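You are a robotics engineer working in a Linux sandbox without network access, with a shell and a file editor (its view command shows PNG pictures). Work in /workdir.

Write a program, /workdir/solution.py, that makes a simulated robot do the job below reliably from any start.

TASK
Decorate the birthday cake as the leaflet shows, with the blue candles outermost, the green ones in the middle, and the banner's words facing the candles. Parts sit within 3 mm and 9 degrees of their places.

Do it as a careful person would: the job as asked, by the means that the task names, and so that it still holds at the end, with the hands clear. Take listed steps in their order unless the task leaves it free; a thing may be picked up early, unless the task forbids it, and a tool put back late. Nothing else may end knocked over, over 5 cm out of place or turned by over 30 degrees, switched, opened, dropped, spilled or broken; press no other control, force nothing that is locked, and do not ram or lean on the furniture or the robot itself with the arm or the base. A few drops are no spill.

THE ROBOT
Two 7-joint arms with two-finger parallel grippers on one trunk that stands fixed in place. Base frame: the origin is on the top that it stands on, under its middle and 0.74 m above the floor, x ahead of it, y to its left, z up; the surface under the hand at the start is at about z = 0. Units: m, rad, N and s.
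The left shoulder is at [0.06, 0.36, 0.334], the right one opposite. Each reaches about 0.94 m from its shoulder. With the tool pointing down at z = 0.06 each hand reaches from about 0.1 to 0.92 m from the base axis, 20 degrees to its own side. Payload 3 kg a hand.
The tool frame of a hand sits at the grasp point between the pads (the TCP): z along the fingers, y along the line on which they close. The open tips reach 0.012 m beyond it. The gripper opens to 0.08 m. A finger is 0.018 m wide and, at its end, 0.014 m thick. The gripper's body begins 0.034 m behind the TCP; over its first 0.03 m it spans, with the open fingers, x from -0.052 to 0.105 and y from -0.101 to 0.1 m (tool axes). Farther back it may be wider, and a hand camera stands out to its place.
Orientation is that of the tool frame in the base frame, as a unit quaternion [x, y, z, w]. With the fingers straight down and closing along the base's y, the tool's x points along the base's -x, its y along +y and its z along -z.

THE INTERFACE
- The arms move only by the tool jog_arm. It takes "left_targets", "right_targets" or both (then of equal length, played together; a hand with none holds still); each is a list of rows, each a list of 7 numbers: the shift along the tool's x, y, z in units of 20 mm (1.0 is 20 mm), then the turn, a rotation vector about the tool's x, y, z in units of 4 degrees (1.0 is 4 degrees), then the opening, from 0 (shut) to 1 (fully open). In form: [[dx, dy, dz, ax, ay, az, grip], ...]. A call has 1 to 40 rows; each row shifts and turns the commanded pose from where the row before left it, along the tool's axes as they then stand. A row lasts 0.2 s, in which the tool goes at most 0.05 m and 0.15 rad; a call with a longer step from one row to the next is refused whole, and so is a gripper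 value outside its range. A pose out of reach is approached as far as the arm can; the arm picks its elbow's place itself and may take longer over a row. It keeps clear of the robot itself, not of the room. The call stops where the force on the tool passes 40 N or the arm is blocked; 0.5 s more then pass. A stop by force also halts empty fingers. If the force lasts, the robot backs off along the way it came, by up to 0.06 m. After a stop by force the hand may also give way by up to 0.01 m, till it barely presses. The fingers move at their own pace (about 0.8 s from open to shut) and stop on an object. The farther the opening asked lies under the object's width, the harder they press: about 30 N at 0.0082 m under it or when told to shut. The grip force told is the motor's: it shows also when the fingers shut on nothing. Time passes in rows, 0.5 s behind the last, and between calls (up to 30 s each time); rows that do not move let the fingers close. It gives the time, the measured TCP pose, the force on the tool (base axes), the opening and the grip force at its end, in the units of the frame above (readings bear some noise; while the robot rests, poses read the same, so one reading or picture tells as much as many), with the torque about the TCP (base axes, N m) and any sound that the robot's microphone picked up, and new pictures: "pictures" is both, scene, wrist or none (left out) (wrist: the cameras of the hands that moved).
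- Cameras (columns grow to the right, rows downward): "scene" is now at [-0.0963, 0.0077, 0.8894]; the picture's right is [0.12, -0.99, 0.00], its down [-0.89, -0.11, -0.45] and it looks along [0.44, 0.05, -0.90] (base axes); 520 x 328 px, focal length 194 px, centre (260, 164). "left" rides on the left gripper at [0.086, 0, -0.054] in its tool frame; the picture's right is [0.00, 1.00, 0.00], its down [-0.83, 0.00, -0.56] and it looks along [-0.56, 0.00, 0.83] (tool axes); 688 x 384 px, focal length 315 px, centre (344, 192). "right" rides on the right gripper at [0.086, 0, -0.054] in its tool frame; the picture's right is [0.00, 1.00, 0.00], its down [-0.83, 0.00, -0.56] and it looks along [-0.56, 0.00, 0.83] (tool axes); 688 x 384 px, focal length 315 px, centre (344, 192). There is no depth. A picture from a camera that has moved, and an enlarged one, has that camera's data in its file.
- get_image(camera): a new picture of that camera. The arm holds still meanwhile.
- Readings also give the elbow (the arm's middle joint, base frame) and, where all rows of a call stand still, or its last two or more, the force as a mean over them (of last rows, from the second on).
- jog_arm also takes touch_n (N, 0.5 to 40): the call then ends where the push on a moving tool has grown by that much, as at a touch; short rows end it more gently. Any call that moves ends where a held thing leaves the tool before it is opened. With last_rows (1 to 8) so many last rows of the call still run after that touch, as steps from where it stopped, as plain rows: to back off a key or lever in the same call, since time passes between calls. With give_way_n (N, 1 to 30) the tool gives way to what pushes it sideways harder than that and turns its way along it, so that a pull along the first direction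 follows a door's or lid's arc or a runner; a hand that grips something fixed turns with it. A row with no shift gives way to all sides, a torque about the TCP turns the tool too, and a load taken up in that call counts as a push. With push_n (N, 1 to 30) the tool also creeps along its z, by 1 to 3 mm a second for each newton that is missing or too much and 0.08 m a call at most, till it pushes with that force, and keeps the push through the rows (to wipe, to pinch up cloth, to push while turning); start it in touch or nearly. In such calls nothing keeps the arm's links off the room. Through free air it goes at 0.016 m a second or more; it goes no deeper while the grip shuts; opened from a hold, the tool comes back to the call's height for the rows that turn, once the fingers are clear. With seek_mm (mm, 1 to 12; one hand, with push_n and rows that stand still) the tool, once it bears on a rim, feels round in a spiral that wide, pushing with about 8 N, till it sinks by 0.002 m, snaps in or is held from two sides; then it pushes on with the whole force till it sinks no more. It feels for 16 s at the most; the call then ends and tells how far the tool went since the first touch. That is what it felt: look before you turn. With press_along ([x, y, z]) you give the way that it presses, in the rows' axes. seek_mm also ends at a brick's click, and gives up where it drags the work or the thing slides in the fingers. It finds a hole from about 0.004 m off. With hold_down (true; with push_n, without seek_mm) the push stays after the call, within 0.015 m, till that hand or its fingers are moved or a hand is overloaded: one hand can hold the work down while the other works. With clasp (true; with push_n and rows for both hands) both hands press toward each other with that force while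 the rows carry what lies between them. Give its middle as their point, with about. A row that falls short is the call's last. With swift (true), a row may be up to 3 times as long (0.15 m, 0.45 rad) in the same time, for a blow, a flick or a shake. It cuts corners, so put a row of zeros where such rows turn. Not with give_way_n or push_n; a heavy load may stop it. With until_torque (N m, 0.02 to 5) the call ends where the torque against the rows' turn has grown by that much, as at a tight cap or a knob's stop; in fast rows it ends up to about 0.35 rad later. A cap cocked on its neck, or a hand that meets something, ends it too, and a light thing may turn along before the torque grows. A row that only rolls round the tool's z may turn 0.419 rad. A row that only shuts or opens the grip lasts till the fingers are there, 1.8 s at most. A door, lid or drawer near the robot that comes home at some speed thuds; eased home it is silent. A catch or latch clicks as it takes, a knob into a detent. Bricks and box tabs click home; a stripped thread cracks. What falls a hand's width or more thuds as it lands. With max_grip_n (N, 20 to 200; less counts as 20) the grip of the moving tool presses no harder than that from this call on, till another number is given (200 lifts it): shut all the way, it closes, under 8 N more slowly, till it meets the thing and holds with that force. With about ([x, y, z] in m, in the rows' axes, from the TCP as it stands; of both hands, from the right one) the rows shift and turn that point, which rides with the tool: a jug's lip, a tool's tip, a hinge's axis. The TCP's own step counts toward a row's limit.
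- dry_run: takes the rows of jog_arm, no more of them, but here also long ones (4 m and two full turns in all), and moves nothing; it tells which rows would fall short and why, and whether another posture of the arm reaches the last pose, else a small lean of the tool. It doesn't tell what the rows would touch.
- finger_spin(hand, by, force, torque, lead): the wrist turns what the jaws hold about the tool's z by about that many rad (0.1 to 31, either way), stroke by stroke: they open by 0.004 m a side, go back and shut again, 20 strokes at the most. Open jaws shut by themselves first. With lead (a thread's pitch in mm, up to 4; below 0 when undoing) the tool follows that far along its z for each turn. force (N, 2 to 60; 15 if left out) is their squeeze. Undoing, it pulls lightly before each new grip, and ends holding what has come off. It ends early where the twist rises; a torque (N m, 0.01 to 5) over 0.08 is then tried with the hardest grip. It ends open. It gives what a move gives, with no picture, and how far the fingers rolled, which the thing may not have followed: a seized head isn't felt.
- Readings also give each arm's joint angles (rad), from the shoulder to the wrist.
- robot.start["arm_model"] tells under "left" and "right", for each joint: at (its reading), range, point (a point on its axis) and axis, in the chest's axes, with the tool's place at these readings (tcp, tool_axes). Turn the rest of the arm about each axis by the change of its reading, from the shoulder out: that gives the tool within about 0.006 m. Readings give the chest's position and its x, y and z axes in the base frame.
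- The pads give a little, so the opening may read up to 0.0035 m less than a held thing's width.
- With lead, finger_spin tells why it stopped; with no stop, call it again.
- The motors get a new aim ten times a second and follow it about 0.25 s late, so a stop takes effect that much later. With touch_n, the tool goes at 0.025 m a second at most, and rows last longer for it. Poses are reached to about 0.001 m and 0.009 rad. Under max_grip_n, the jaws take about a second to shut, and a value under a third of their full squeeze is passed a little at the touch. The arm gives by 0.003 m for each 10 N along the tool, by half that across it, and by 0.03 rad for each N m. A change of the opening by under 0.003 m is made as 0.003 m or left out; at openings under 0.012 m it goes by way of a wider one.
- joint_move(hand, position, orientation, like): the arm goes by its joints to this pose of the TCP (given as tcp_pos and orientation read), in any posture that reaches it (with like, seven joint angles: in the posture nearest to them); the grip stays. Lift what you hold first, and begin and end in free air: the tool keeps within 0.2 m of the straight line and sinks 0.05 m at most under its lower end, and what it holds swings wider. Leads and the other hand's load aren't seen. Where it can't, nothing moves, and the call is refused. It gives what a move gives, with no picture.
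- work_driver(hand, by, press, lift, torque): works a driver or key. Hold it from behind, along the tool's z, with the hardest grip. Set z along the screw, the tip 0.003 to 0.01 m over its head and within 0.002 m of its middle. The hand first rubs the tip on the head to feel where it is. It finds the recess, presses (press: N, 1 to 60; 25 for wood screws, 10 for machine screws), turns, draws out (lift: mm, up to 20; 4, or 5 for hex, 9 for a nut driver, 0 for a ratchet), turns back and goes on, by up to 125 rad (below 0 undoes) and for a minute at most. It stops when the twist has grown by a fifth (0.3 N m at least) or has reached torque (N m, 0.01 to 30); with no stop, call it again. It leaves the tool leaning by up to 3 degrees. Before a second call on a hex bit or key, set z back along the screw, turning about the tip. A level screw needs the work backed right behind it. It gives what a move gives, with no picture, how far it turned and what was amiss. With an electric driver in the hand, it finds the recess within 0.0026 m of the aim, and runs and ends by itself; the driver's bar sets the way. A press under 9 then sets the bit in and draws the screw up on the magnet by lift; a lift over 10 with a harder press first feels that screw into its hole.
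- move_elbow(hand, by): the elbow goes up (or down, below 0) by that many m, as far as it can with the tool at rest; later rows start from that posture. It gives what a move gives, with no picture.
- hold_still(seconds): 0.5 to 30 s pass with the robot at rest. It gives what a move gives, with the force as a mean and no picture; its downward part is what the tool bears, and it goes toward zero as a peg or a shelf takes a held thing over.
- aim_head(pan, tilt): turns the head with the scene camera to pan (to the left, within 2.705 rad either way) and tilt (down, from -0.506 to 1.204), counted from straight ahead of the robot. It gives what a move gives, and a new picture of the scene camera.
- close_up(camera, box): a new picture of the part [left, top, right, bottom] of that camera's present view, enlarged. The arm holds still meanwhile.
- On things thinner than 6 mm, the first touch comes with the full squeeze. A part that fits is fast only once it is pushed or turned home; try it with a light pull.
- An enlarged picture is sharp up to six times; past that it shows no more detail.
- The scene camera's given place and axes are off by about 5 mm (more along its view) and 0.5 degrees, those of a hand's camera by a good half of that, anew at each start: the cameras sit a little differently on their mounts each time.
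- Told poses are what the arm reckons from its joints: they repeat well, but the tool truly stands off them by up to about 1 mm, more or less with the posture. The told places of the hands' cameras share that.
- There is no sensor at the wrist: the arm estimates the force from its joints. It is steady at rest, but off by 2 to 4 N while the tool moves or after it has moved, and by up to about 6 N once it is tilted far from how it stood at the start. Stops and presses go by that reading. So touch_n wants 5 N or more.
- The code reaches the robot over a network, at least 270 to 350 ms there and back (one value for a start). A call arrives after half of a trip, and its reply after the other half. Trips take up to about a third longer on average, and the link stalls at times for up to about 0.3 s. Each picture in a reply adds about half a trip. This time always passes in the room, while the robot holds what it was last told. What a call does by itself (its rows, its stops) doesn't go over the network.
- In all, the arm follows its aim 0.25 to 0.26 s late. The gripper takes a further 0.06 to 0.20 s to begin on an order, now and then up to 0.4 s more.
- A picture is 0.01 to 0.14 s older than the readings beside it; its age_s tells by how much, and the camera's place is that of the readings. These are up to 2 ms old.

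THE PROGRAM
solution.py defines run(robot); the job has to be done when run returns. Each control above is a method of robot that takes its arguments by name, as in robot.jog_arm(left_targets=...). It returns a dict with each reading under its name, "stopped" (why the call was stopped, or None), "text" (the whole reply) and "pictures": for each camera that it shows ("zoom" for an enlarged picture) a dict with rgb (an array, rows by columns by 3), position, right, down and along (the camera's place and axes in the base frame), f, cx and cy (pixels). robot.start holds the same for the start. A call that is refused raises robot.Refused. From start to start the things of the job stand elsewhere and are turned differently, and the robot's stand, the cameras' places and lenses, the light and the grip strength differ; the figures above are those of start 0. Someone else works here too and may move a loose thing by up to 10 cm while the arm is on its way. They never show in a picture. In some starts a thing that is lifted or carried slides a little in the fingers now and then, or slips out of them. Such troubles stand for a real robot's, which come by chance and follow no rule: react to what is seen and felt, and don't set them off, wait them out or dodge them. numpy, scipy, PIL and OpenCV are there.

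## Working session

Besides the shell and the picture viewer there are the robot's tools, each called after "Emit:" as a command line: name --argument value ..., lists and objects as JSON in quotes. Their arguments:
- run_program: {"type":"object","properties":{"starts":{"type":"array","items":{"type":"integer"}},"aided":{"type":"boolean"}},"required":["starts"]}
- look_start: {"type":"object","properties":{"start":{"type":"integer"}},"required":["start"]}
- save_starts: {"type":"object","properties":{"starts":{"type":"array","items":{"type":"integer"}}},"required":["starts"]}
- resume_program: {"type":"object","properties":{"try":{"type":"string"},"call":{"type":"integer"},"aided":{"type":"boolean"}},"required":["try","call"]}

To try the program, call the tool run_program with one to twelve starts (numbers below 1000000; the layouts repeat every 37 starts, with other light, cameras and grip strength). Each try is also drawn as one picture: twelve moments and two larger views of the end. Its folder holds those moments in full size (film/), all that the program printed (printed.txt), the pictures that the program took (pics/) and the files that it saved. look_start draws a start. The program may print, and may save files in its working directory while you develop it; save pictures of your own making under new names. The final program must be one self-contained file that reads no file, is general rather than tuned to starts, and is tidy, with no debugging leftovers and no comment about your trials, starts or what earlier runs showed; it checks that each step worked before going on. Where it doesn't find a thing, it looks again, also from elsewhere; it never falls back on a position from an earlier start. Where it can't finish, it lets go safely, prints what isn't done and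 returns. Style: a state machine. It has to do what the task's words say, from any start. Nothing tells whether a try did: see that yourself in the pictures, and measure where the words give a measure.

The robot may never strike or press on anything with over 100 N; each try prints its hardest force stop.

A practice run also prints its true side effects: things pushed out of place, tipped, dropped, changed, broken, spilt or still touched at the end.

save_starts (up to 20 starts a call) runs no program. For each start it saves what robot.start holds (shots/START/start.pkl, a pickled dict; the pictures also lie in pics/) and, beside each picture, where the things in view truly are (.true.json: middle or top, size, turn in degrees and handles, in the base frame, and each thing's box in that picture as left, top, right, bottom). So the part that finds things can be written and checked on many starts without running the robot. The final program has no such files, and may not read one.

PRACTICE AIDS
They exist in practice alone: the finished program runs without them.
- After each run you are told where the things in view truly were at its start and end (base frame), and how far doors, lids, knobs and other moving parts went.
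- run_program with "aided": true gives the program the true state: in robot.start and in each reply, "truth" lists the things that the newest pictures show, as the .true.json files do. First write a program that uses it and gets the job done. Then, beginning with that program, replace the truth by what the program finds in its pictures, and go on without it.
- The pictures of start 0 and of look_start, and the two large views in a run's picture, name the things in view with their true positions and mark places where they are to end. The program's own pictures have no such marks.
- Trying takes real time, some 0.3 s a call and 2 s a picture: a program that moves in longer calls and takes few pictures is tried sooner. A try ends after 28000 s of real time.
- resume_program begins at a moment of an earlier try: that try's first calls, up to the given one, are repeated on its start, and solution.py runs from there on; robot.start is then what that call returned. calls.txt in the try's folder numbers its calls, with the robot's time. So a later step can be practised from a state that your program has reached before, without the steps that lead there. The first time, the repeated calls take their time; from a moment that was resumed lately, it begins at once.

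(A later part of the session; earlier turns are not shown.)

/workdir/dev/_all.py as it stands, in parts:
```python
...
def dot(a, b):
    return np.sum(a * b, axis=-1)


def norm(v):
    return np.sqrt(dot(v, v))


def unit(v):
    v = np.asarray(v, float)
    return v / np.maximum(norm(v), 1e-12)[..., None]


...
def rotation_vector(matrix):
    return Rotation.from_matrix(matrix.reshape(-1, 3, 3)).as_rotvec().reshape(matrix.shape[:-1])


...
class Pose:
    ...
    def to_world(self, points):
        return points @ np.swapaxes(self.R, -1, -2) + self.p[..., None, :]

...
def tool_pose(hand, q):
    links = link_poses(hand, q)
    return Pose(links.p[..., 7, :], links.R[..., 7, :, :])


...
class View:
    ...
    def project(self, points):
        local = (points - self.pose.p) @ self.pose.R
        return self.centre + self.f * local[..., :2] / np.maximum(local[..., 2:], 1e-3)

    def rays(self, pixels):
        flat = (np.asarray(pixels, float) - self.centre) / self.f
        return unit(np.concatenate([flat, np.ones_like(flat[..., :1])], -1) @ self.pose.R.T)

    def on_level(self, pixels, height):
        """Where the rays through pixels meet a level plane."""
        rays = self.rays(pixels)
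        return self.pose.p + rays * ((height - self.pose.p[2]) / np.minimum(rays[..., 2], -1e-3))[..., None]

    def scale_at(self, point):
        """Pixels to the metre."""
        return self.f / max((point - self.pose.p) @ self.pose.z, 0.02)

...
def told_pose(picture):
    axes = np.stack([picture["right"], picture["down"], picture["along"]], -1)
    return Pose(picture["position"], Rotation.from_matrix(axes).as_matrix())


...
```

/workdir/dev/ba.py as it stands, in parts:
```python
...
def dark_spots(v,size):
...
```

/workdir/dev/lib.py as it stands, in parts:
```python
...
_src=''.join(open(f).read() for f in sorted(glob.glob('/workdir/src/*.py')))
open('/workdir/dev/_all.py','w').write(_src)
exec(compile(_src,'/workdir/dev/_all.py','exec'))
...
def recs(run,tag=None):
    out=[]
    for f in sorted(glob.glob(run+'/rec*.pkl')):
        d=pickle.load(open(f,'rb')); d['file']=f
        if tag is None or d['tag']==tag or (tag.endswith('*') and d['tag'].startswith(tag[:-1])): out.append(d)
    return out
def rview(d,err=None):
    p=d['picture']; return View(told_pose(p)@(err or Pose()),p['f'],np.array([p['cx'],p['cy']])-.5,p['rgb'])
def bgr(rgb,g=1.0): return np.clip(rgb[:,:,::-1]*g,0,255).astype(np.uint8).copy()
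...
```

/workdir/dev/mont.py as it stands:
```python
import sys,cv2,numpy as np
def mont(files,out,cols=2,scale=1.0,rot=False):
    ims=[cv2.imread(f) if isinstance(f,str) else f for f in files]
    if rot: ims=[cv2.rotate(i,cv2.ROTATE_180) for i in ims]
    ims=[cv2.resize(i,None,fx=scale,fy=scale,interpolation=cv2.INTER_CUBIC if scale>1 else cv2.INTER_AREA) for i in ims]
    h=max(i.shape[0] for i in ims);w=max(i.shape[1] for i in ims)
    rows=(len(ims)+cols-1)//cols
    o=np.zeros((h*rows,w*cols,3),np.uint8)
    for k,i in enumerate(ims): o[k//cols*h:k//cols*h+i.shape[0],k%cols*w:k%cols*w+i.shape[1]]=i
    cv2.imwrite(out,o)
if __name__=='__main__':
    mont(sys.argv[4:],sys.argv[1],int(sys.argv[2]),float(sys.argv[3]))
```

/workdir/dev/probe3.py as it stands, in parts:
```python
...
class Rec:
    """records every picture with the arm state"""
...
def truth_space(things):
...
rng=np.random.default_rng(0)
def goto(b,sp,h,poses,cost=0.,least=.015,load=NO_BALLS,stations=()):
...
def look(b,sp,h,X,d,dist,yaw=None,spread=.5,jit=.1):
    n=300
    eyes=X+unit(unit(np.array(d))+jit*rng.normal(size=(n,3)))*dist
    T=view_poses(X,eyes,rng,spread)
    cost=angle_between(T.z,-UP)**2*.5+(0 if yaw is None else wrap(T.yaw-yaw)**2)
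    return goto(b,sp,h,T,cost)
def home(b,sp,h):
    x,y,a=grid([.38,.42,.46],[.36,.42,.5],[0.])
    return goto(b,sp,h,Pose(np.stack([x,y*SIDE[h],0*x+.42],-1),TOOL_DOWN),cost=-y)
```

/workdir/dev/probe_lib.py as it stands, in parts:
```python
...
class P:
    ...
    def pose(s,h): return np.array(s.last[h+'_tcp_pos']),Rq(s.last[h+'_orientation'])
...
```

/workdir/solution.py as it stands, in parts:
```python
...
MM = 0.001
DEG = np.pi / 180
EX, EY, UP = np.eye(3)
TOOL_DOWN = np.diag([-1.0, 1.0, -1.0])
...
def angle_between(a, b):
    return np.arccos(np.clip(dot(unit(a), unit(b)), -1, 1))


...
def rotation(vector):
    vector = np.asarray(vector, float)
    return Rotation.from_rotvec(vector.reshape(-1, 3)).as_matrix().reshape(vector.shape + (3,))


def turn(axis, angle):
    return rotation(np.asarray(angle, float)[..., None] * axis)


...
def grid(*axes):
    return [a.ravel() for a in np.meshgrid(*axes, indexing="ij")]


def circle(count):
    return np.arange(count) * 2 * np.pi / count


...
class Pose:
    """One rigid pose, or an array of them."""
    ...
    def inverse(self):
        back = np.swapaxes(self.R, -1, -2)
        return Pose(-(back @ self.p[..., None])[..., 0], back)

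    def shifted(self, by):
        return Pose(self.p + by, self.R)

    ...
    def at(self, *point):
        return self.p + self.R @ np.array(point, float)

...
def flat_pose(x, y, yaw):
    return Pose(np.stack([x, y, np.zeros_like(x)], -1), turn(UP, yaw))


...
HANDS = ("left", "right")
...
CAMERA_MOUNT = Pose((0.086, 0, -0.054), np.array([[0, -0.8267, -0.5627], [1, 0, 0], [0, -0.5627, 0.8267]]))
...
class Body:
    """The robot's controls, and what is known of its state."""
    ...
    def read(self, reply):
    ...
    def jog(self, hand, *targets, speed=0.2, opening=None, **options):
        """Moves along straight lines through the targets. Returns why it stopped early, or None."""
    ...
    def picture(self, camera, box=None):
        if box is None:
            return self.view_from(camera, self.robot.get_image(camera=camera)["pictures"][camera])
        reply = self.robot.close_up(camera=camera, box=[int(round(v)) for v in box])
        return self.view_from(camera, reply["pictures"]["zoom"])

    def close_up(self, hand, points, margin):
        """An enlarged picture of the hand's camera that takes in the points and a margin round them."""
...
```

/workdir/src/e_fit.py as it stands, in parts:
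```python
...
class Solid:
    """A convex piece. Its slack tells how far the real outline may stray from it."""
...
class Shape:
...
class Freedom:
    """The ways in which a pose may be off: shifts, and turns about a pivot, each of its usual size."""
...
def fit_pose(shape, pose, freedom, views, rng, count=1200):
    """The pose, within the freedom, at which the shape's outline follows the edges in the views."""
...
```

```bash
cd /workdir && cat >> src/e_fit.py <<'E'
def pad_quarter(side, across, along):
    """One quarter of an open finger's pad, between its crossed grooves."""
    rim = [(8.75, 4.25), (8.15, 6.5), (6.5, 8.15), (4.25, 8.75)] if along > 0 else [(8.75, 8.75)]
    return Solid([(across * x, side * y, 3.25 + along * z) for y, groove in ((40, 2.1), (42, 0), (46, 0))
                  for x, z in rim + [(groove, 8.75), (groove, groove), (8.75, groove)]])


OPEN_PADS = Shape(*map(pad_quarter, *grid((1, -1), (1, -1), (1, -1))), step=0.5 * MM)


def calibrate_camera(body, hand, rng):
    """Finds how a hand's camera sits on its mount, from the pads of its open fingers."""
    views = [body.picture(hand, box) for box in ((140, 260, 260, 384), (428, 260, 548, 384))]
    for view in views:
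        view.pose, view.doubt = CAMERA_MOUNT, 0.0
    freedom = Freedom(CAMERA_MOUNT.p, MM * (CAMERA_MOUNT.R * (1.8, 1.8, 4)).T, [0.25 * DEG * CAMERA_MOUNT.z])
    fit = fit_pose(OPEN_PADS, Pose(), freedom, views, rng, 3000)
    body.mount_error[hand] = CAMERA_MOUNT.inverse() @ fit.pose.inverse() @ CAMERA_MOUNT
    return fit.quality > 0.45


E
cat > dev/p4.py <<'E'
def run(robot):
    b=Body(robot); rec=Rec(b); things={}
    def note(r):
        for t in r.get('truth',[]): things[(t['name'],tuple(t['centre']))]=t
    note(robot.start)
    for h in HANDS: b.jog(h,b.aim[h].shifted(UP*(.42-b.aim[h].p[2])))
    note(robot.get_image(camera='scene'))
    sp=truth_space(things.values()); T={t['name']:t for t in things.values()}
    for h in HANDS[::-1]:
        home(b,sp,h); rec.tag='fingers'; print(calibrate_camera(b,h,rng),b.mount_error[h].p)
    C=np.array([*T['birthday cake']['centre'][:2],.086]); cake=flat_pose(C[0],C[1],T['birthday cake']['yaw']*DEG)
    st=T['candle stand']; S=flat_pose(st['centre'][0],st['centre'][1],st['yaw']*DEG)
    for tag,X,d,m in (('star',S.at(.028,.07,.047),S.y+.35*UP,.025),('star2',S.at(.028,.07,.047),S.x+.5*S.y+.4*UP,.025),('banner',S.at(0.0,.026,.04),-S.y+.9*UP,.045),('posttop',S.at(.0755,.068,.135),S.y+.15*UP+.3*S.x,.03),('candle',S.at(.06,-.065,.055),S.x+.3*S.y+.4*UP,.035)):
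        for h in HANDS[::-1]:
            if look(b,sp,h,X,d,.2,spread=.6):
                rec.tag=tag; b.close_up(h,X,m)
                if h=='left': home(b,sp,h)
                break
    home(b,sp,'right')
    H=cake.at(.034,.005,.086)
    for d in ([0,1,.45],[0,1,1],[0,.3,1]):
        if look(b,sp,'left',H,d,.17,spread=.5): rec.tag='hole'; b.close_up('left',H,.01); b.close_up('left',cake.at(.06,.045,.086),.01)
    h='left'; rec.tag='jog'
    x,y,a=grid([0],[0],circle(12))
    goto(b,sp,h,Pose(C+[0,0,.1],turn(UP,a)@TOOL_DOWN))
    b.picture(h)
    for i in range(16):
        d=rng.normal(size=3)*[.0003,.001,.002,.004][i%4]
        b.jog(h,Pose(b.aim[h].p+d,rotation(rng.normal(size=3)*(i//8)*DEG)@b.aim[h].R),speed=.05); b.close_up(h,C,.07)
        print('jog',np.round(d/MM,2),np.round((b.tool[h].p-b.aim[h].p)/MM,2),np.round(b.force[h],1))
    home(b,sp,h)
    sp.boxes[0]=(S,np.array([-.095,-.09,0]),np.array([.095,.09,.08]))
    for x in (-.0755,.0755): sp.drums.append((*S.at(x,.068,0)[:2],.008,.16))
    X=S.at(0,-.065,.063)
    for lean in (0,20,45):
        h='left'
        G=Pose(X,turn(UP,circle(24))@turn(EY,lean*DEG)@TOOL_DOWN)@Pose((0,0,-.00325))
        p=goto(b,sp,h,G.shifted(UP*.11),cost=angle_between(G.x,-S.y),least=.005)
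        if not p: continue
        G=G[p.index]
        b.jog(h,G.shifted(UP*.04),opening=.03); rec.tag='grip'; b.close_up(h,X,.04)
        print(b.jog(h,G,speed=.05)); b.close_up(h,X,.03)
        r=robot.jog_arm(left_targets=[[0,0,0,0,0,0,0]],max_grip_n=20); b.read(r); b.grip[h]=0; print('lean',lean,r['text'][:600])
        b.jog(h,G.shifted(UP*.04),speed=.05); print('lifted',b.opening[h],b.force[h]); b.close_up(h,X+UP*.02,.04)
        if lean==0 and look(b,sp,'right',X+UP*.0,[.2,-1,.35],.2,spread=.6):
            rec.tag='candle2'; b.close_up('right',X,.045); b.close_up('right',X-UP*.015,.01)
        print(b.jog(h,G.shifted(UP*.004),speed=.015,touch_n=5),b.force[h]); b.jog(h,opening=.03); b.jog(h,G.shifted(UP*.11))
    print([(t['name'],t['centre'],t['yaw'],t['tilt']) for t in robot.get_image(camera='left')['truth'] if 'candle' in t['name']])
E
cat src/*.py dev/probe3.py dev/p4.py > solution.py
```

```text
(no output)
```

Emit:
run_program --starts '[2]' --aided true

```text
start 2: the program ran to its end; ended at 102 s after 84 calls; force stops 0; side effects: none; picture: runs/006_start2/film.png
truly, at the start (base frame, m): birthday cake middle [0.291, -0.04, 0.047], turned 176.0 degrees; sugar rose middle [0.625, 0.252, 0.02], turned 115.0 degrees; sugar rose middle [0.581, 0.367, 0.021], turned -29.0 degrees; sugar rose middle [0.187, 0.27, 0.02], turned 31.0 degrees; candle holder middle [0.5, 0.154, 0.008], turned 53.0 degrees; striped banner post middle [0.461, -0.276, 0.081], turned -112.0 degrees; striped banner post middle [0.405, -0.416, 0.081], turned -112.0 degrees; birthday banner middle [0.394, -0.331, 0.038], turned -112.0 degrees; gold star middle [0.445, -0.322, 0.048], turned -112.0 degrees; gold star middle [0.424, -0.374, 0.048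], turned -112.0 degrees; cake leaflet middle [0.62, -0.048, 0.133], turned -87.0 degrees; candle stand middle [0.37, -0.321, 0.026], turned -112.0 degrees; rose stand middle [0.357, 0.255, 0.015], turned -90.0 degrees
truly, at the end (base frame, m): birthday cake middle [0.291, -0.04, 0.047], turned 176.0 degrees; sugar rose middle [0.187, 0.27, 0.02], turned 31.0 degrees; blue candle middle [0.351, -0.314, 0.043], turned -112.0 degrees; yellow candle middle [0.332, -0.241, 0.043], turned -112.0 degrees; green candle middle [0.287, -0.352, 0.043], turned -112.0 degrees; green candle middle [0.374, -0.258, 0.043], turned -112.0 degrees; yellow candle middle [0.329, -0.369, 0.043], turned -112.0 degrees; blue candle middle [0.309, -0.297, 0.043], turned -110.0 degrees; striped banner post middle [0.405, -0.416, 0.081], turned -112.0 degrees; birthday banner middle [0.394, -0.331, 0.038], turned -112.0 degrees; gold star middle [0.424, -0.374, 0.048], turned -112.0 degrees; candle stand middle [0.37, -0.321, 0.026], turned -112.0 degrees; cake leaflet middle [0.62, -0.048, 0.133], turned -87.0 degrees
 2.94] [ 0.44  0.58 -0.31] [-0.9 -0.1 -0.3]
jog [-0.15  0.09  0.66] [0.39 0.39 0.03] [-1.   0.4  0.1]
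jog [ 0.33 -0.95  0.09] [-0.15  0.14 -0.16] [0.4 0.3 0.4]
jog [-0.98 -0.36 -1.38] [0.34 0.5  0.02] [-0.2  0.9  0. ]
jog [-9.21 -4.09 -2.25] [ 0.15  0.4  -0.12] [ 0.4  0.2 -0.3]
jog [ 0.04 -0.25  0.33] [ 0.31  0.34 -0.45] [-1.1  0.4 -0.7]
jog [ 0.1  -0.61 -1.12] [ 0.21  0.35 -0.13] [-0.8  0.6 -0.9]
jog [-0.13 -0.29  0.75] [-0.46  0.64 -0.18] [-1.6  0.1 -1.4]
jog [-4.97  2.64 -3.5 ] [-0.19  0.3  -0.98] [-0.3 -0.4 -0.2]
left goto [0.46 0.5  0.42] n 1 plan 0.1 move 4.8 dq 0.05 err [-0.1  0.3 -0.1] 0.34
left no way
left goto [ 0.311 -0.296  0.176] n 2 plan 0.1 move 8.3 dq 0.02 err [ 0.3 -0.  -0.4] 0.19
None
lean 20 time: 75.1
left_tcp_pos: [0.3108, -0.2961, 0.0658]
left_orientation: [-0.256, 0.951, -0.047, -0.167]
left_contact_force: [-2.1, 0.4, 0.9]
left_mean force: [-2.17, 0.42, 0.85]
left_moment: [0.01, -0.3, 0.13]
left_opening: 0.0075
left_gripper_force: 18.0
left_joint angles: [1.101, 0.819, 0.056, 1.569, 0.449, 0.77, 1.339]
left_elbow: [0.185, 0.1018, 0.4899]
right_tcp_pos: [0.3802, -0.42, 0.42]
right_orientation: [-0.001, 1.0, -0.001, 0.001]
right_contact_force: [1.2, -1.1, -2.9]
right_mean force: [1.09, -1.24, -2.96]
right_moment: [0.16, 0.14, 0.15]
right_opening: 0.0801
right_gripper_force: 0.1

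lifted 0.0075 [-2.   0.2 -0.4]
None [-1.4  1.   2.7]
left goto [ 0.312 -0.297  0.175] n 2 plan 0.2 move 4.2 dq 0.02 err [ 0.7  0.7 -0.5] 0.21
None
lean 45 time: 93.1
left_tcp_pos: [0.3123, -0.2966, 0.0658]
left_orientation: [0.0, 0.925, -0.003, -0.381]
left_contact_force: [-2.5, -1.8, 3.2]
left_mean force: [-2.48, 0.12, 4.55]
left_moment: [-0.19, -0.3, -0.09]
left_opening: 0.007
left_gripper_force: 21.0
left_joint angles: [0.902, 1.147, 0.229, 1.016, 0.456, 1.436, 0.876]
left_elbow: [0.244, 0.096, 0.391]
right_tcp_pos: [0.3802, -0.42, 0.42]
right_orientation: [-0.001, 1.0, -0.001, 0.001]
right_contact_force: [1.0, -1.4, -2.6]
right_mean force: [1.07, -1.18, -2.5]
right_moment: [0.18, 0.13, 0.13]
right_opening: 0.0801
right_gripper_force: 0.1
rig
lifted 0.007 [-2.9  1.2 -0.3]
None [-3.5 -0.6  0.3]
[('blue candle', [0.351, -0.314, 0.043], -112.0, 0), ('yellow candle', [0.332, -0.241, 0.043], -112.0, 0), ('green candle', [0.287, -0.352, 0.043], -112.0, 0), ('green candle', [0.374, -0.258, 0.043], -112.0, 0), ('yellow candle', [0.329, -0.369, 0.043], -112.0, 0), ('blue candle', [0.309, -0.297, 0.043], -110.0, 0), ('candle stand', [0.37, -0.321, 0.026], -112.0, 0)]
```

```bash
cd /workdir && head -32 runs/006_start2/printed.txt | cut -c1-200; python3 - <<'E'
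import sys; sys.path.insert(0,'/workdir/dev')
from lib import *
R=[d for d in recs('runs/006_start2') if d['tag'] not in('fingers','jog')]
ims=[]
for d in R:
    im=bgr(d['picture']['rgb'],1.2); cv2.putText(im,d['tag']+d['file'][-7:-4],(5,20),0,.6,(0,255,255),2); ims.append(im)
print(len(ims)); mont(ims[:8],'v/a.png',2); mont(ims[8:],'v/b.png',2)
E
```

```text
right goto [ 0.46 -0.42  0.42] n 1 plan 0.0 move 1.1 dq 0.00 err [ 0.3 -0.2  0.2] 0.28
True [-0.00186212 -0.00081745  0.0055183 ]
left goto [0.46 0.5  0.42] n 1 plan 0.0 move 2.3 dq 0.02 err [ 0.6 -1.1  0.4] 0.2
True [-0.00068527 -0.00071948 -0.00366166]
right goto [ 0.537 -0.382  0.091] n 1 plan 0.0 move 3.6 dq 0.04 err [ 0.6  0.1 -0.4] 0.19
right no way
left no way
right no way
left no way
right goto [ 0.504 -0.445  0.173] n 1 plan 0.1 move 1.8 dq 0.04 err [ 0.1  0.  -0.3] 0.37
right no way
left no way
right goto [ 0.38 -0.42  0.42] n 2 plan 0.2 move 5.4 dq 0.00 err [-0.  -0.4  0. ] 0.2
left goto [0.301 0.001 0.153] n 1 plan 0.1 move 3.0 dq 0.03 err [ 0.9 -0.6 -0.2] 0.16
left goto [ 0.276 -0.018  0.172] n 1 plan 0.1 move 1.5 dq 0.05 err [0.3 0.4 0. ] 0.25
left goto [ 0.284 -0.053  0.186] n 1 plan 0.1 move 2.2 dq 0.11 err [-0.   0.1  0.3] 0.24
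left goto [ 0.291 -0.04   0.186] n 1 plan 0.1 move 2.5 dq 0.04 err [0.6 0.4 0.2] 0.11
jog [-0.02 -0.31 -0.16] [0.42 0.51 0.46] [ 0.  -0.3  1. ]
jog [ 1.44  0.66 -0.44] [-0.01 -0.15  0.31] [-0.9  1.3  0.7]
jog [ 2.73  0.28 -2.85] [-0.25  0.07  0.65] [-0.9  0.2  0.1]
jog [6.94 3.73 0.25] [-0.18  0.33  0.21] [-0.3  0.6  0.4]
jog [ 0.65  0.09 -0.16] [0.47 0.34 0.37] [-2.1  0.4  0.8]
jog [-1.45 -1.34  0.72] [ 0.12 -0.12 -0.55] [-1.1  1.4  0.2]
jog [-2.48 -3.   -0.58] [0.7  0.08 0.04] [-0.5  0.6  0.1]
jog [3.86 0.4  2.94] [ 0.44  0.58 -0.31] [-0.9 -0.1 -0.3]
jog [-0.15  0.09  0.66] [0.39 0.39 0.03] [-1.   0.4  0.1]
jog [ 0.33 -0.95  0.09] [-0.15  0.14 -0.16] [0.4 0.3 0.4]
jog [-0.98 -0.36 -1.38] [0.34 0.5  0.02] [-0.2  0.9  0. ]
jog [-9.21 -4.09 -2.25] [ 0.15  0.4  -0.12] [ 0.4  0.2 -0.3]
jog [ 0.04 -0.25  0.33] [ 0.31  0.34 -0.45] [-1.1  0.4 -0.7]
jog [ 0.1  -0.61 -1.12] [ 0.21  0.35 -0.13] [-0.8  0.6 -0.9]
jog [-0.13 -0.29  0.75] [-0.46  0.64 -0.18] [-1.6  0.1 -1.4]
14
```

View /workdir/v/a.png

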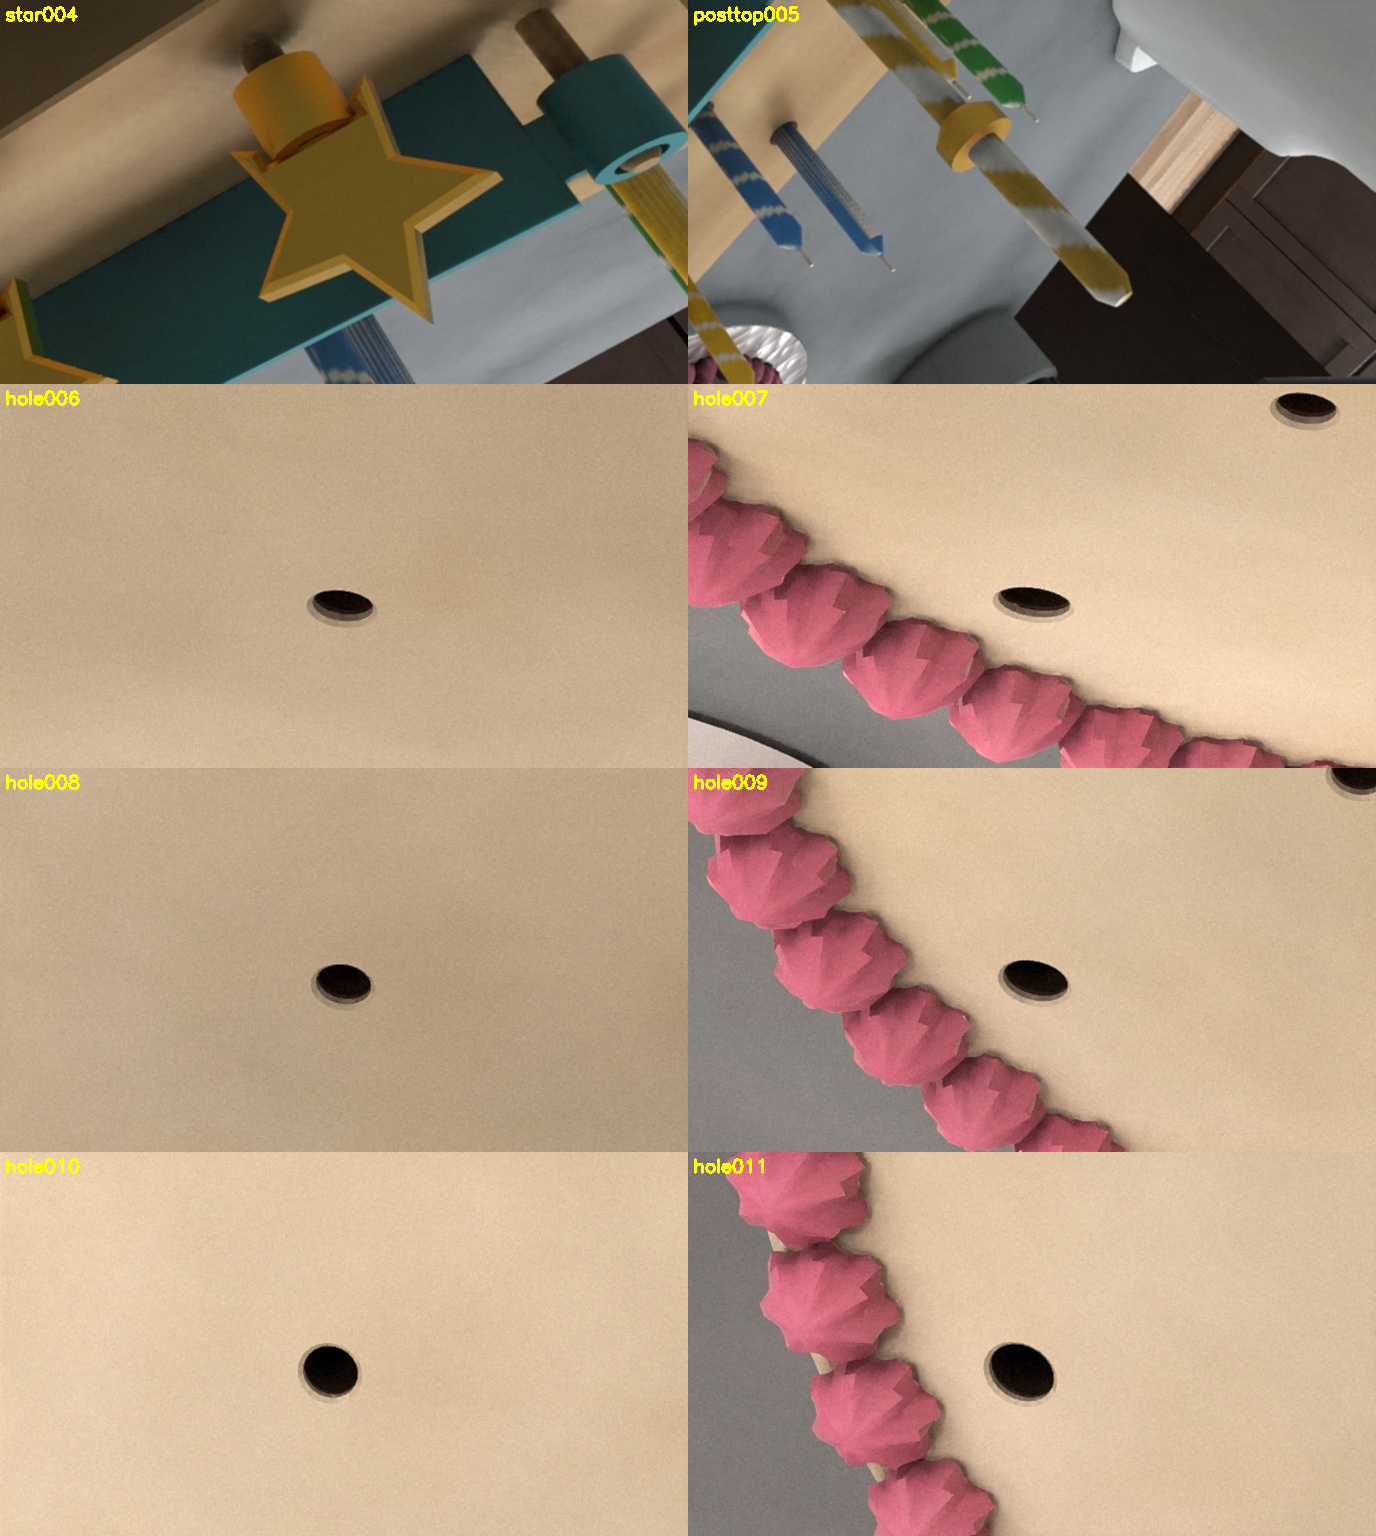

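View /workdir/v/b.png

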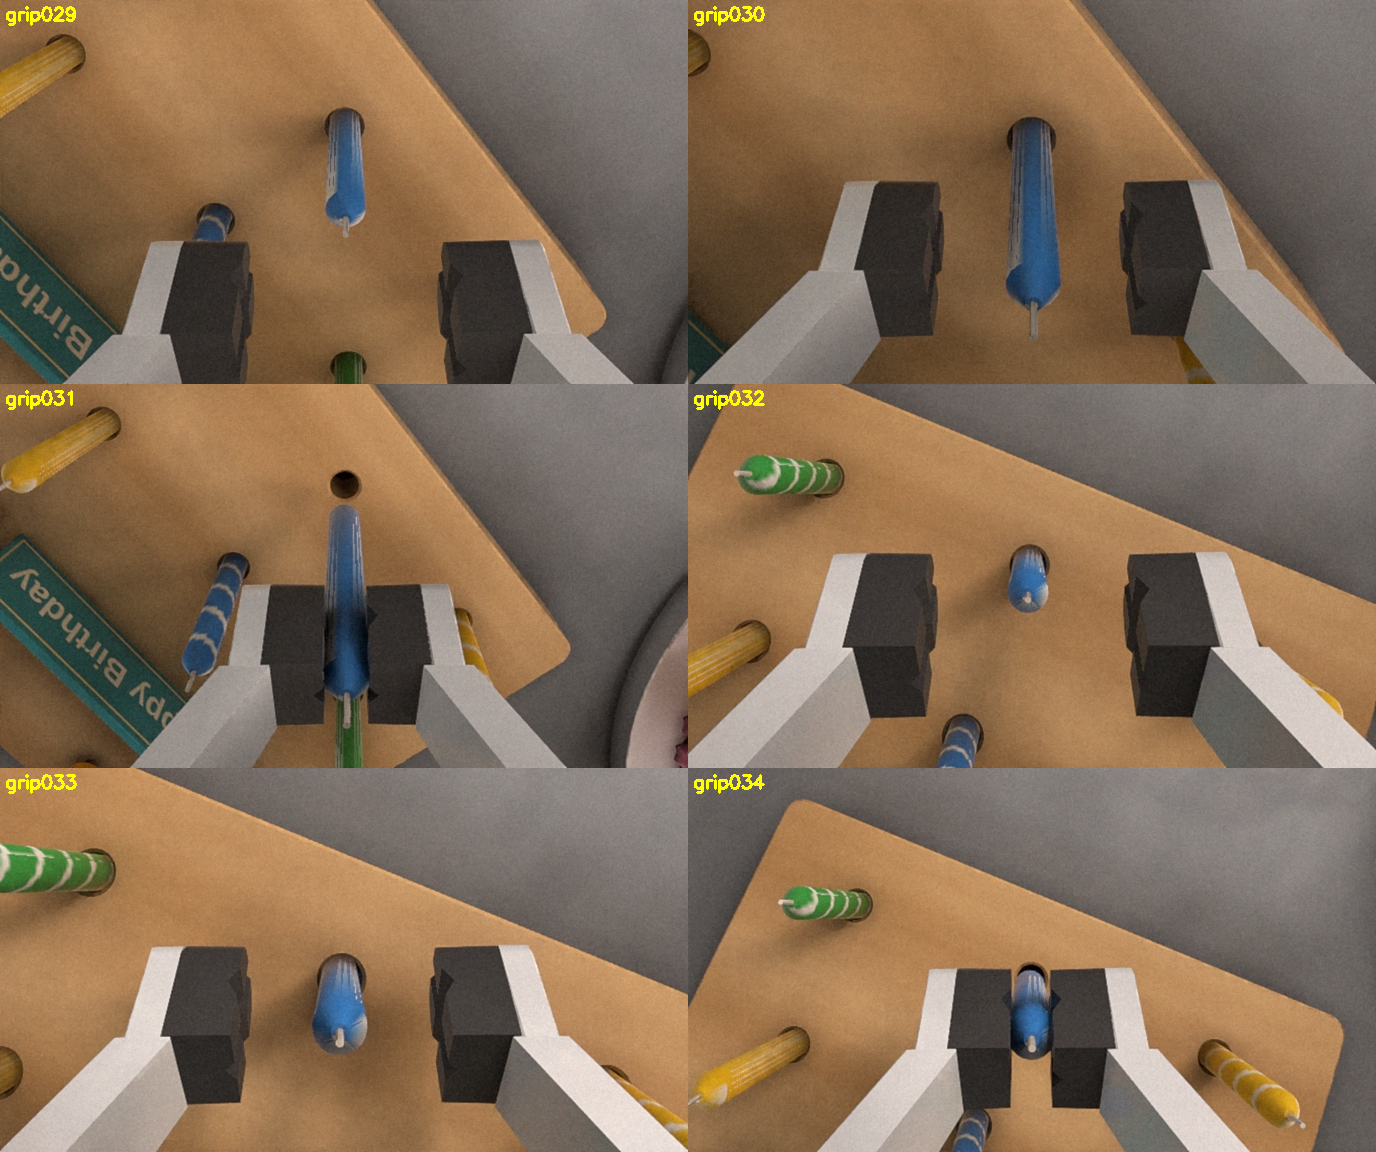

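```bash
cd /workdir && cat > dev/t_jog.py <<'E'
import sys; sys.path.insert(0,'/workdir/dev')
from ba import *
E=Pose(np.array([-0.00068527,-0.00071948,-0.00366166]))
cake=flat_pose(.291,-.04,176*DEG)
PAT=np.array([(-60,45),(60,45),(-34,5),(34,5),(0,-17),(-68.6,-21.3),(-50.2,-53.2),(-18.35,-71.5),(18.35,-71.5),(50.2,-53.2),(68.6,-21.3)])*MM
X=cake.to_world(np.c_[PAT,np.full(11,.085)])
prev=None
for d in recs('runs/006_start2','jog')[1:]:
    v=rview(d,E); s=dark_spots(v,.0055*v.scale_at(X[4])); P=v.on_level(s[:,:2],.085)
    D=norm(P[None]-X[:,None]); j=D.argmin(1); ok=D.min(1)<.008
    out=[]
    for B in (Pose(*d['aim']['left']),Pose(*d['tool']['left']),told_pose(d['picture'])@CAMERA_MOUNT.inverse()):
        def res(x):
            v.pose=B@Pose(x[:3],rotation(x[3:]))@CAMERA_MOUNT@E
            return (v.project(X[ok])-s[j[ok],:2]).ravel()
        r=least_squares(res,np.zeros(6),x_scale=1e-3); T=B@Pose(r.x[:3],rotation(r.x[3:]))
        c=np.array([.291,-.04,.085]); out.append((T@B.inverse()).at(*c)-c)
        if len(out)==1: rot=r.x[3:]/DEG
    print(ok.sum(),*[np.round(o/MM,2) for o in out],np.round(rot,2),np.round(np.std(r.fun),2))
E
python3 dev/t_jog.py
```

```text
9 [ 0.64  3.13 -1.1 ] [ 0.39  2.52 -1.57] [-0.52  1.58 -1.92] [-0.13  0.2   0.46] 0.06
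9 [ 0.16  2.31 -1.27] [ 0.35  2.36 -1.58] [-0.55  1.44 -1.95] [-0.09  0.2   0.46] 0.11
9 [ 0.09  2.56 -1.11] [ 0.5   2.39 -1.77] [-0.74  1.52 -1.91] [-0.09  0.23  0.47] 0.11
9 [ 0.12  2.92 -1.43] [ 0.48  2.47 -1.66] [-0.49  1.56 -1.99] [-0.12  0.24  0.47] 0.09
9 [ 0.57  2.85 -1.26] [ 0.17  2.25 -1.62] [-0.39  1.59 -1.78] [-0.1   0.22  0.47] 0.12
9 [ 0.42  2.7  -2.13] [ 0.48  2.7  -1.59] [-0.74  1.46 -1.83] [-0.1   0.25  0.47] 0.07
9 [ 0.74  2.69 -1.56] [ 0.21  2.5  -1.61] [-0.39  1.58 -2.06] [-0.12  0.19  0.47] 0.09
9 [ 0.41  3.01 -1.89] [ 0.14  2.31 -1.61] [-0.76  1.5  -1.96] [-0.13  0.19  0.46] 0.1
9 [ 0.68  2.72 -1.58] [ 0.46  2.27 -1.63] [-0.56  1.46 -1.96] [0.   0.15 0.36] 0.1
9 [ 0.35  2.47 -1.75] [ 0.43  2.5  -1.58] [-0.77  1.44 -2.05] [-0.09 -0.05  0.32] 0.09
9 [ 0.16  3.23 -1.45] [ 0.11  2.47 -1.51] [-0.64  1.54 -2.11] [-0.02  0.34  0.22] 0.08
9 [ 0.66  2.72 -1.7 ] [ 0.33  2.46 -1.57] [-0.43  1.46 -1.97] [-0.17 -0.03  0.55] 0.09
9 [ 0.66  2.71 -2.13] [ 0.27  2.15 -1.69] [-0.52  1.41 -2.  ] [-0.22  0.06  0.2 ] 0.07
9 [ 0.22  2.88 -1.69] [ 0.37  2.44 -1.57] [-0.59  1.42 -1.89] [0.08 0.12 0.44] 0.09
9 [ 0.09  3.05 -1.57] [ 0.36  2.3  -1.39] [-0.91  1.52 -1.75] [-0.33  0.02  0.32] 0.11
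9 [-0.64  2.74 -2.1 ] [-0.02  2.29 -1.12] [-0.64  1.55 -1.82] [0.03 0.43 0.28] 0.11
```

```bash
cd /workdir && python3 - <<'E'
import sys; sys.path.insert(0,'/workdir/dev')
from lib import *
for run in ('runs/006_start2','runs/005_start8'):
  for d in recs(run)[::2]:
    h=d['camera']
    if h=='scene': continue
    T=Pose(*d['tool'][h]); C=told_pose(d['picture'])@CAMERA_MOUNT.inverse(); A=Pose(*d['aim'][h]); F=tool_pose(h,d['q'][h])
    print(h[0],d['tag'][:4],'tool-cam base',np.round((T.p-C.p)/MM,2),np.round(rotation_vector(T.R@C.R.T)/DEG,2),'local',np.round((T.p-C.p)@T.R/MM,2),'cam-aim',np.round((C.p-A.p)/MM,1),'cam-fk',np.round((C.p-F.p)/MM,1))
E
```

```text
r fing tool-cam base [-0.37 -0.2   0.35] [-0.1  -0.15  0.02] local [ 0.37 -0.2  -0.35] cam-aim [ 0.7  0.  -0.2] cam-fk [ 0.5  0.5 -0.5]
l fing tool-cam base [-0.88 -0.86 -0.4 ] [-0.05 -0.02  0.04] local [ 0.88 -0.86  0.4 ] cam-aim [ 1.5 -0.2  0.8] cam-fk [ 0.2  1.5 -0.4]
r star tool-cam base [-0.52  0.06  0.28] [ 0.06 -0.04 -0.01] local [-0.34  0.49 -0.03] cam-aim [ 1.1  0.  -0.6] cam-fk [ 1.3 -0.2 -0. ]
l hole tool-cam base [-0.84 -1.22 -0.14] [-0.17  0.05 -0.09] local [-0.97 -1.06  0.39] cam-aim [ 1.7  0.6 -0. ] cam-fk [1.9 0.7 0.8]
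l hole tool-cam base [-0.45 -0.2  -0.25] [-0.02 -0.01  0.11] local [-0.04 -0.48  0.29] cam-aim [0.8 0.6 0.3] cam-fk [ 0.1  0.4 -0.5]
l hole tool-cam base [-0.78 -1.01 -0.25] [-0.04  0.03 -0.04] local [-0.65 -1.07  0.37] cam-aim [0.8 1.1 0.6] cam-fk [0.9 1.2 0. ]
l jog tool-cam base [-0.71 -0.56 -0.44] [-0.09 -0.08  0.05] local [-0.12 -0.9   0.44] cam-aim [1.3 1.  0.6] cam-fk [0.8 0.6 0.3]
l jog tool-cam base [-0.79 -0.73 -0.36] [-0.11  0.06 -0.05] local [-0.24 -1.05  0.36] cam-aim [0.8 0.6 0.7] cam-fk [ 0.8  1.5 -0. ]
l jog tool-cam base [-0.86 -0.73 -0.34] [-0.11  0.06 -0.03] local [-0.2  -1.11  0.34] cam-aim [0.7 1.1 0.5] cam-fk [1.4 0.9 0.6]
l jog tool-cam base [-1.1  -1.05 -0.24] [-0.12  0.06 -0.05] local [-0.36 -1.47  0.24] cam-aim [ 1.2  0.9 -0.3] cam-fk [ 1.2  1.2 -0. ]
l jog tool-cam base [-0.79 -0.63 -0.35] [-0.11  0.06 -0.04] local [-0.16 -1.    0.35] cam-aim [1.2 1.2 0. ] cam-fk [0.9 0.9 0.2]
l jog tool-cam base [-1.21 -1.04 -0.45] [-0.03 -0.01 -0.11] local [-0.32 -1.57  0.43] cam-aim [1.1 1.2 0.3] cam-fk [1.3 1.4 0.2]
l jog tool-cam base [-0.76 -0.85 -0.38] [-0.09 -0.    0.  ] local [-0.42 -1.06  0.39] cam-aim [0.9 1.2 0.3] cam-fk [0.7 1.1 0.3]
l jog tool-cam base [-0.89 -1.01 -0.31] [-0.01  0.04  0.02] local [-0.51 -1.25  0.26] cam-aim [1.1 1.4 0.2] cam-fk [0.5 0.9 0. ]
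l jog tool-cam base [-0.6  -0.53 -0.68] [-0.13  0.02 -0.05] local [-0.27 -0.79  0.64] cam-aim [ 0.4  0.8 -0.3] cam-fk [0.3 0.5 0.7]
l grip tool-cam base [-0.62 -0.49 -0.56] [-0.01 -0.04  0.04] local [ 0.54 -0.11  0.8 ] cam-aim [0.6 0.5 0. ] cam-fk [0.3 0.1 0.9]
l grip tool-cam base [-0.7  -1.21  0.05] [-0.13  0.05 -0.04] local [ 0.53 -1.21  0.47] cam-aim [1.2 0.9 0.6] cam-fk [ 0.2  1.1 -0. ]
l grip tool-cam base [-0.8  -0.71 -0.52] [-0.07 -0.04 -0.07] local [ 0.2  -0.71  0.93] cam-aim [0.9 0.5 0.3] cam-fk [1.7 0.5 1. ]
r fing tool-cam base [ 0.13 -0.33  0.23] [ 0.11  0.07 -0.02] local [-0.13 -0.32 -0.23] cam-aim [-0.   0.  -0.6] cam-fk [0.  0.  0.3]
r fing tool-cam base [ 0.22 -0.32  0.21] [ 0.11  0.08 -0.01] local [-0.22 -0.31 -0.22] cam-aim [-0.1  0.  -0.6] cam-fk [-0.1 -0.   0.3]
l fing tool-cam base [-0.19 -1.06 -0.32] [ 0.02  0.11 -0.  ] local [ 0.19 -1.06  0.32] cam-aim [0.9 0.8 0.1] cam-fk [-0.1  0.9 -0.2]
l cal tool-cam base [-0.3  -1.31 -0.04] [0.   0.09 0.08] local [-1.32 -0.12 -0.19] cam-aim [0.8 1.2 0.2] cam-fk [0.8 1.1 0.2]
l cal tool-cam base [ 0.1  -0.69 -0.77] [-0.06  0.02  0.1 ] local [-0.62 -0.61  0.57] cam-aim [ 0.4  1.  -0.1] cam-fk [-0.3  0.8  0.8]
l cal tool-cam base [-0.01  0.15 -0.45] [0.   0.06 0.17] local [-0.17  0.1   0.43] cam-aim [0.1 0.3 0.5] cam-fk [ 0.3  0.4 -0.7]
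l cal tool-cam base [ 0.01 -0.72 -0.52] [0.04 0.14 0.02] local [ 0.51 -0.34  0.64] cam-aim [0.6 0.9 0.6] cam-fk [-0.8  0.4  0.3]
l surv tool-cam base [-0.42 -1.1   0.31] [-0.07 -0.05 -0.09] local [ 1.17 -0.34  0.03] cam-aim [ 0.5  1.  -0.1] cam-fk [ 0.2  1.  -0.5]
l surv tool-cam base [-0.5  -0.75 -0.48] [-0.12 -0.04  0.11] local [ 0.63 -0.58  0.55] cam-aim [0.6 0.6 0.2] cam-fk [0.4 0.5 0.7]
r cal tool-cam base [-0.22 -0.09  0.73] [-0.43  0.19 -0.06] local [ 0.18  0.33 -0.68] cam-aim [ 0.2  0.4 -0.6] cam-fk [ 0.1 -0.5 -1.4]
r cal tool-cam base [-0.12 -0.15  0.21] [-0.04  0.05 -0.02] local [ 0.22  0.06 -0.16] cam-aim [ 0.6 -0.2 -0.8] cam-fk [ 0.1  0.2 -0.1]
r cal tool-cam base [-0.4  -0.64  0.39] [-0.03 -0.05 -0.17] local [ 0.43 -0.68 -0.29] cam-aim [0.6 0.3 0. ] cam-fk [ 0.3  0.6 -0.5]
r cal tool-cam base [-0.27 -0.77  0.15] [-0.11  0.05 -0.05] local [-0.5  -0.66 -0.12] cam-aim [ 0.4  0.6 -0.1] cam-fk [ 0.   0.8 -0.3]
r cal tool-cam base [-0.57 -0.81  0.15] [-0.15  0.09 -0.08] local [-0.83 -0.24 -0.5 ] cam-aim [ 0.3  0.5 -0. ] cam-fk [ 0.4  1.2 -0.2]
r stan tool-cam base [-0.63  0.33  0.74] [-0.03  0.04  0.24] local [ 0.76  0.25 -0.64] cam-aim [ 0.5  0.4 -0.4] cam-fk [ 0.9 -0.1 -0.5]
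```

```bash
cd /workdir && cat > dev/t_dim.py <<'E'
import sys; sys.path.insert(0,'/workdir/dev')
from lib import *
E=Pose(np.array([-0.00186212,-0.00081745,0.0055183]))
S=flat_pose(.370,-.321,-112*DEG)
R=recs('runs/006_start2')
def hit(v,uv,y):
    c=S.inverse().at(*v.pose.p); r=v.rays(np.array(uv,float))@S.R
    return np.round((c+r*(y*MM-c[1])/r[1])/MM,1)
v=rview(R[4],E)
print('star front face')
for uv in [(428,316),(415,228),(497,176),(388,160),(362,82),(240,158),(293,212),(263,296),(347,256)]: print(uv,hit(v,uv,73))
print('sleeve');
for uv in [(235,90),(272,158),(315,54),(352,115)]: print(uv,hit(v,uv,70))
print('banner plate')
for uv in [(470,56),(523,124),(568,190),(580,208),(545,115),(590,176)]: print(uv,hit(v,uv,27.5))
print('banner sleeve')
for uv in [(538,102),(594,181),(626,58),(684,134),(515,27),(550,10),(648,158)]: print(uv,hit(v,uv,26))
cv2.imwrite('v/a.png',cv2.resize(bgr(v.rgb,1.7),None,fx=2,fy=2,interpolation=cv2.INTER_CUBIC))
v=rview(R[5],E); print('post')
P=S.at(.0755,.068,.12); n=unit((v.pose.p-P)*[1,1,0])
def hit2(uv):
    r=v.rays(np.array(uv,float)); q=v.pose.p+r*dot(P-v.pose.p,n)/dot(r,n); return np.round([dot(q-P,np.cross(UP,n))/MM,q[2]/MM],1)
for uv in [(938,140),(956,169),(988,100),(1010,125),(1096,299),(1128,272),(1116,306),(1131,293)]: print(uv,hit2(np.array(uv)-[688,0]))
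E
python3 dev/t_dim.py
```

```text
star front face
(428, 316) [28.8 73.  65.6]
(415, 228) [33.1 73.  55.7]
(497, 176) [44.3 73.  54.7]
(388, 160) [34.9 73.  46.6]
(362, 82) [37.5 73.  36. ]
(240, 158) [19.1 73.  36.7]
(293, 212) [21.5 73.  46.6]
(263, 296) [12.7 73.  54.3]
(347, 256) [24.4 73.  54.8]
sleeve
(235, 90) [22.8 70.  26.7]
(272, 158) [22.3 70.  37.8]
(315, 54) [34.3 70.  28.2]
(352, 115) [34.  70.  38.1]
banner plate
(470, 56) [49.9 27.5 24. ]
(523, 124) [50.2 27.5 37.2]
(568, 190) [49.7 27.5 48.8]
(580, 208) [49.6 27.5 51.8]
(545, 115) [53.4 27.5 37.6]
(590, 176) [53.2 27.5 48.4]
banner sleeve
(538, 102) [53.7 26.  34.9]
(594, 181) [53.3 26.  48.9]
(626, 58) [66.8 26.  35.4]
(684, 134) [66.4 26.  48.8]
(515, 27) [57.5 26.  23. ]
(550, 10) [62.9 26.  23.4]
(648, 158) [60.8 26.  49.5]
post
(938, 140) [  5.6 117.8]
(956, 169) [  6.5 123.6]
(988, 100) [ -4.9 118.5]
(1010, 125) [ -4.7 124.1]
(1096, 299) [  3.8 152.9]
(1128, 272) [ -2.4 153. ]
(1116, 306) [  2.3 155.5]
(1131, 293) [ -0.6 155.5]
```

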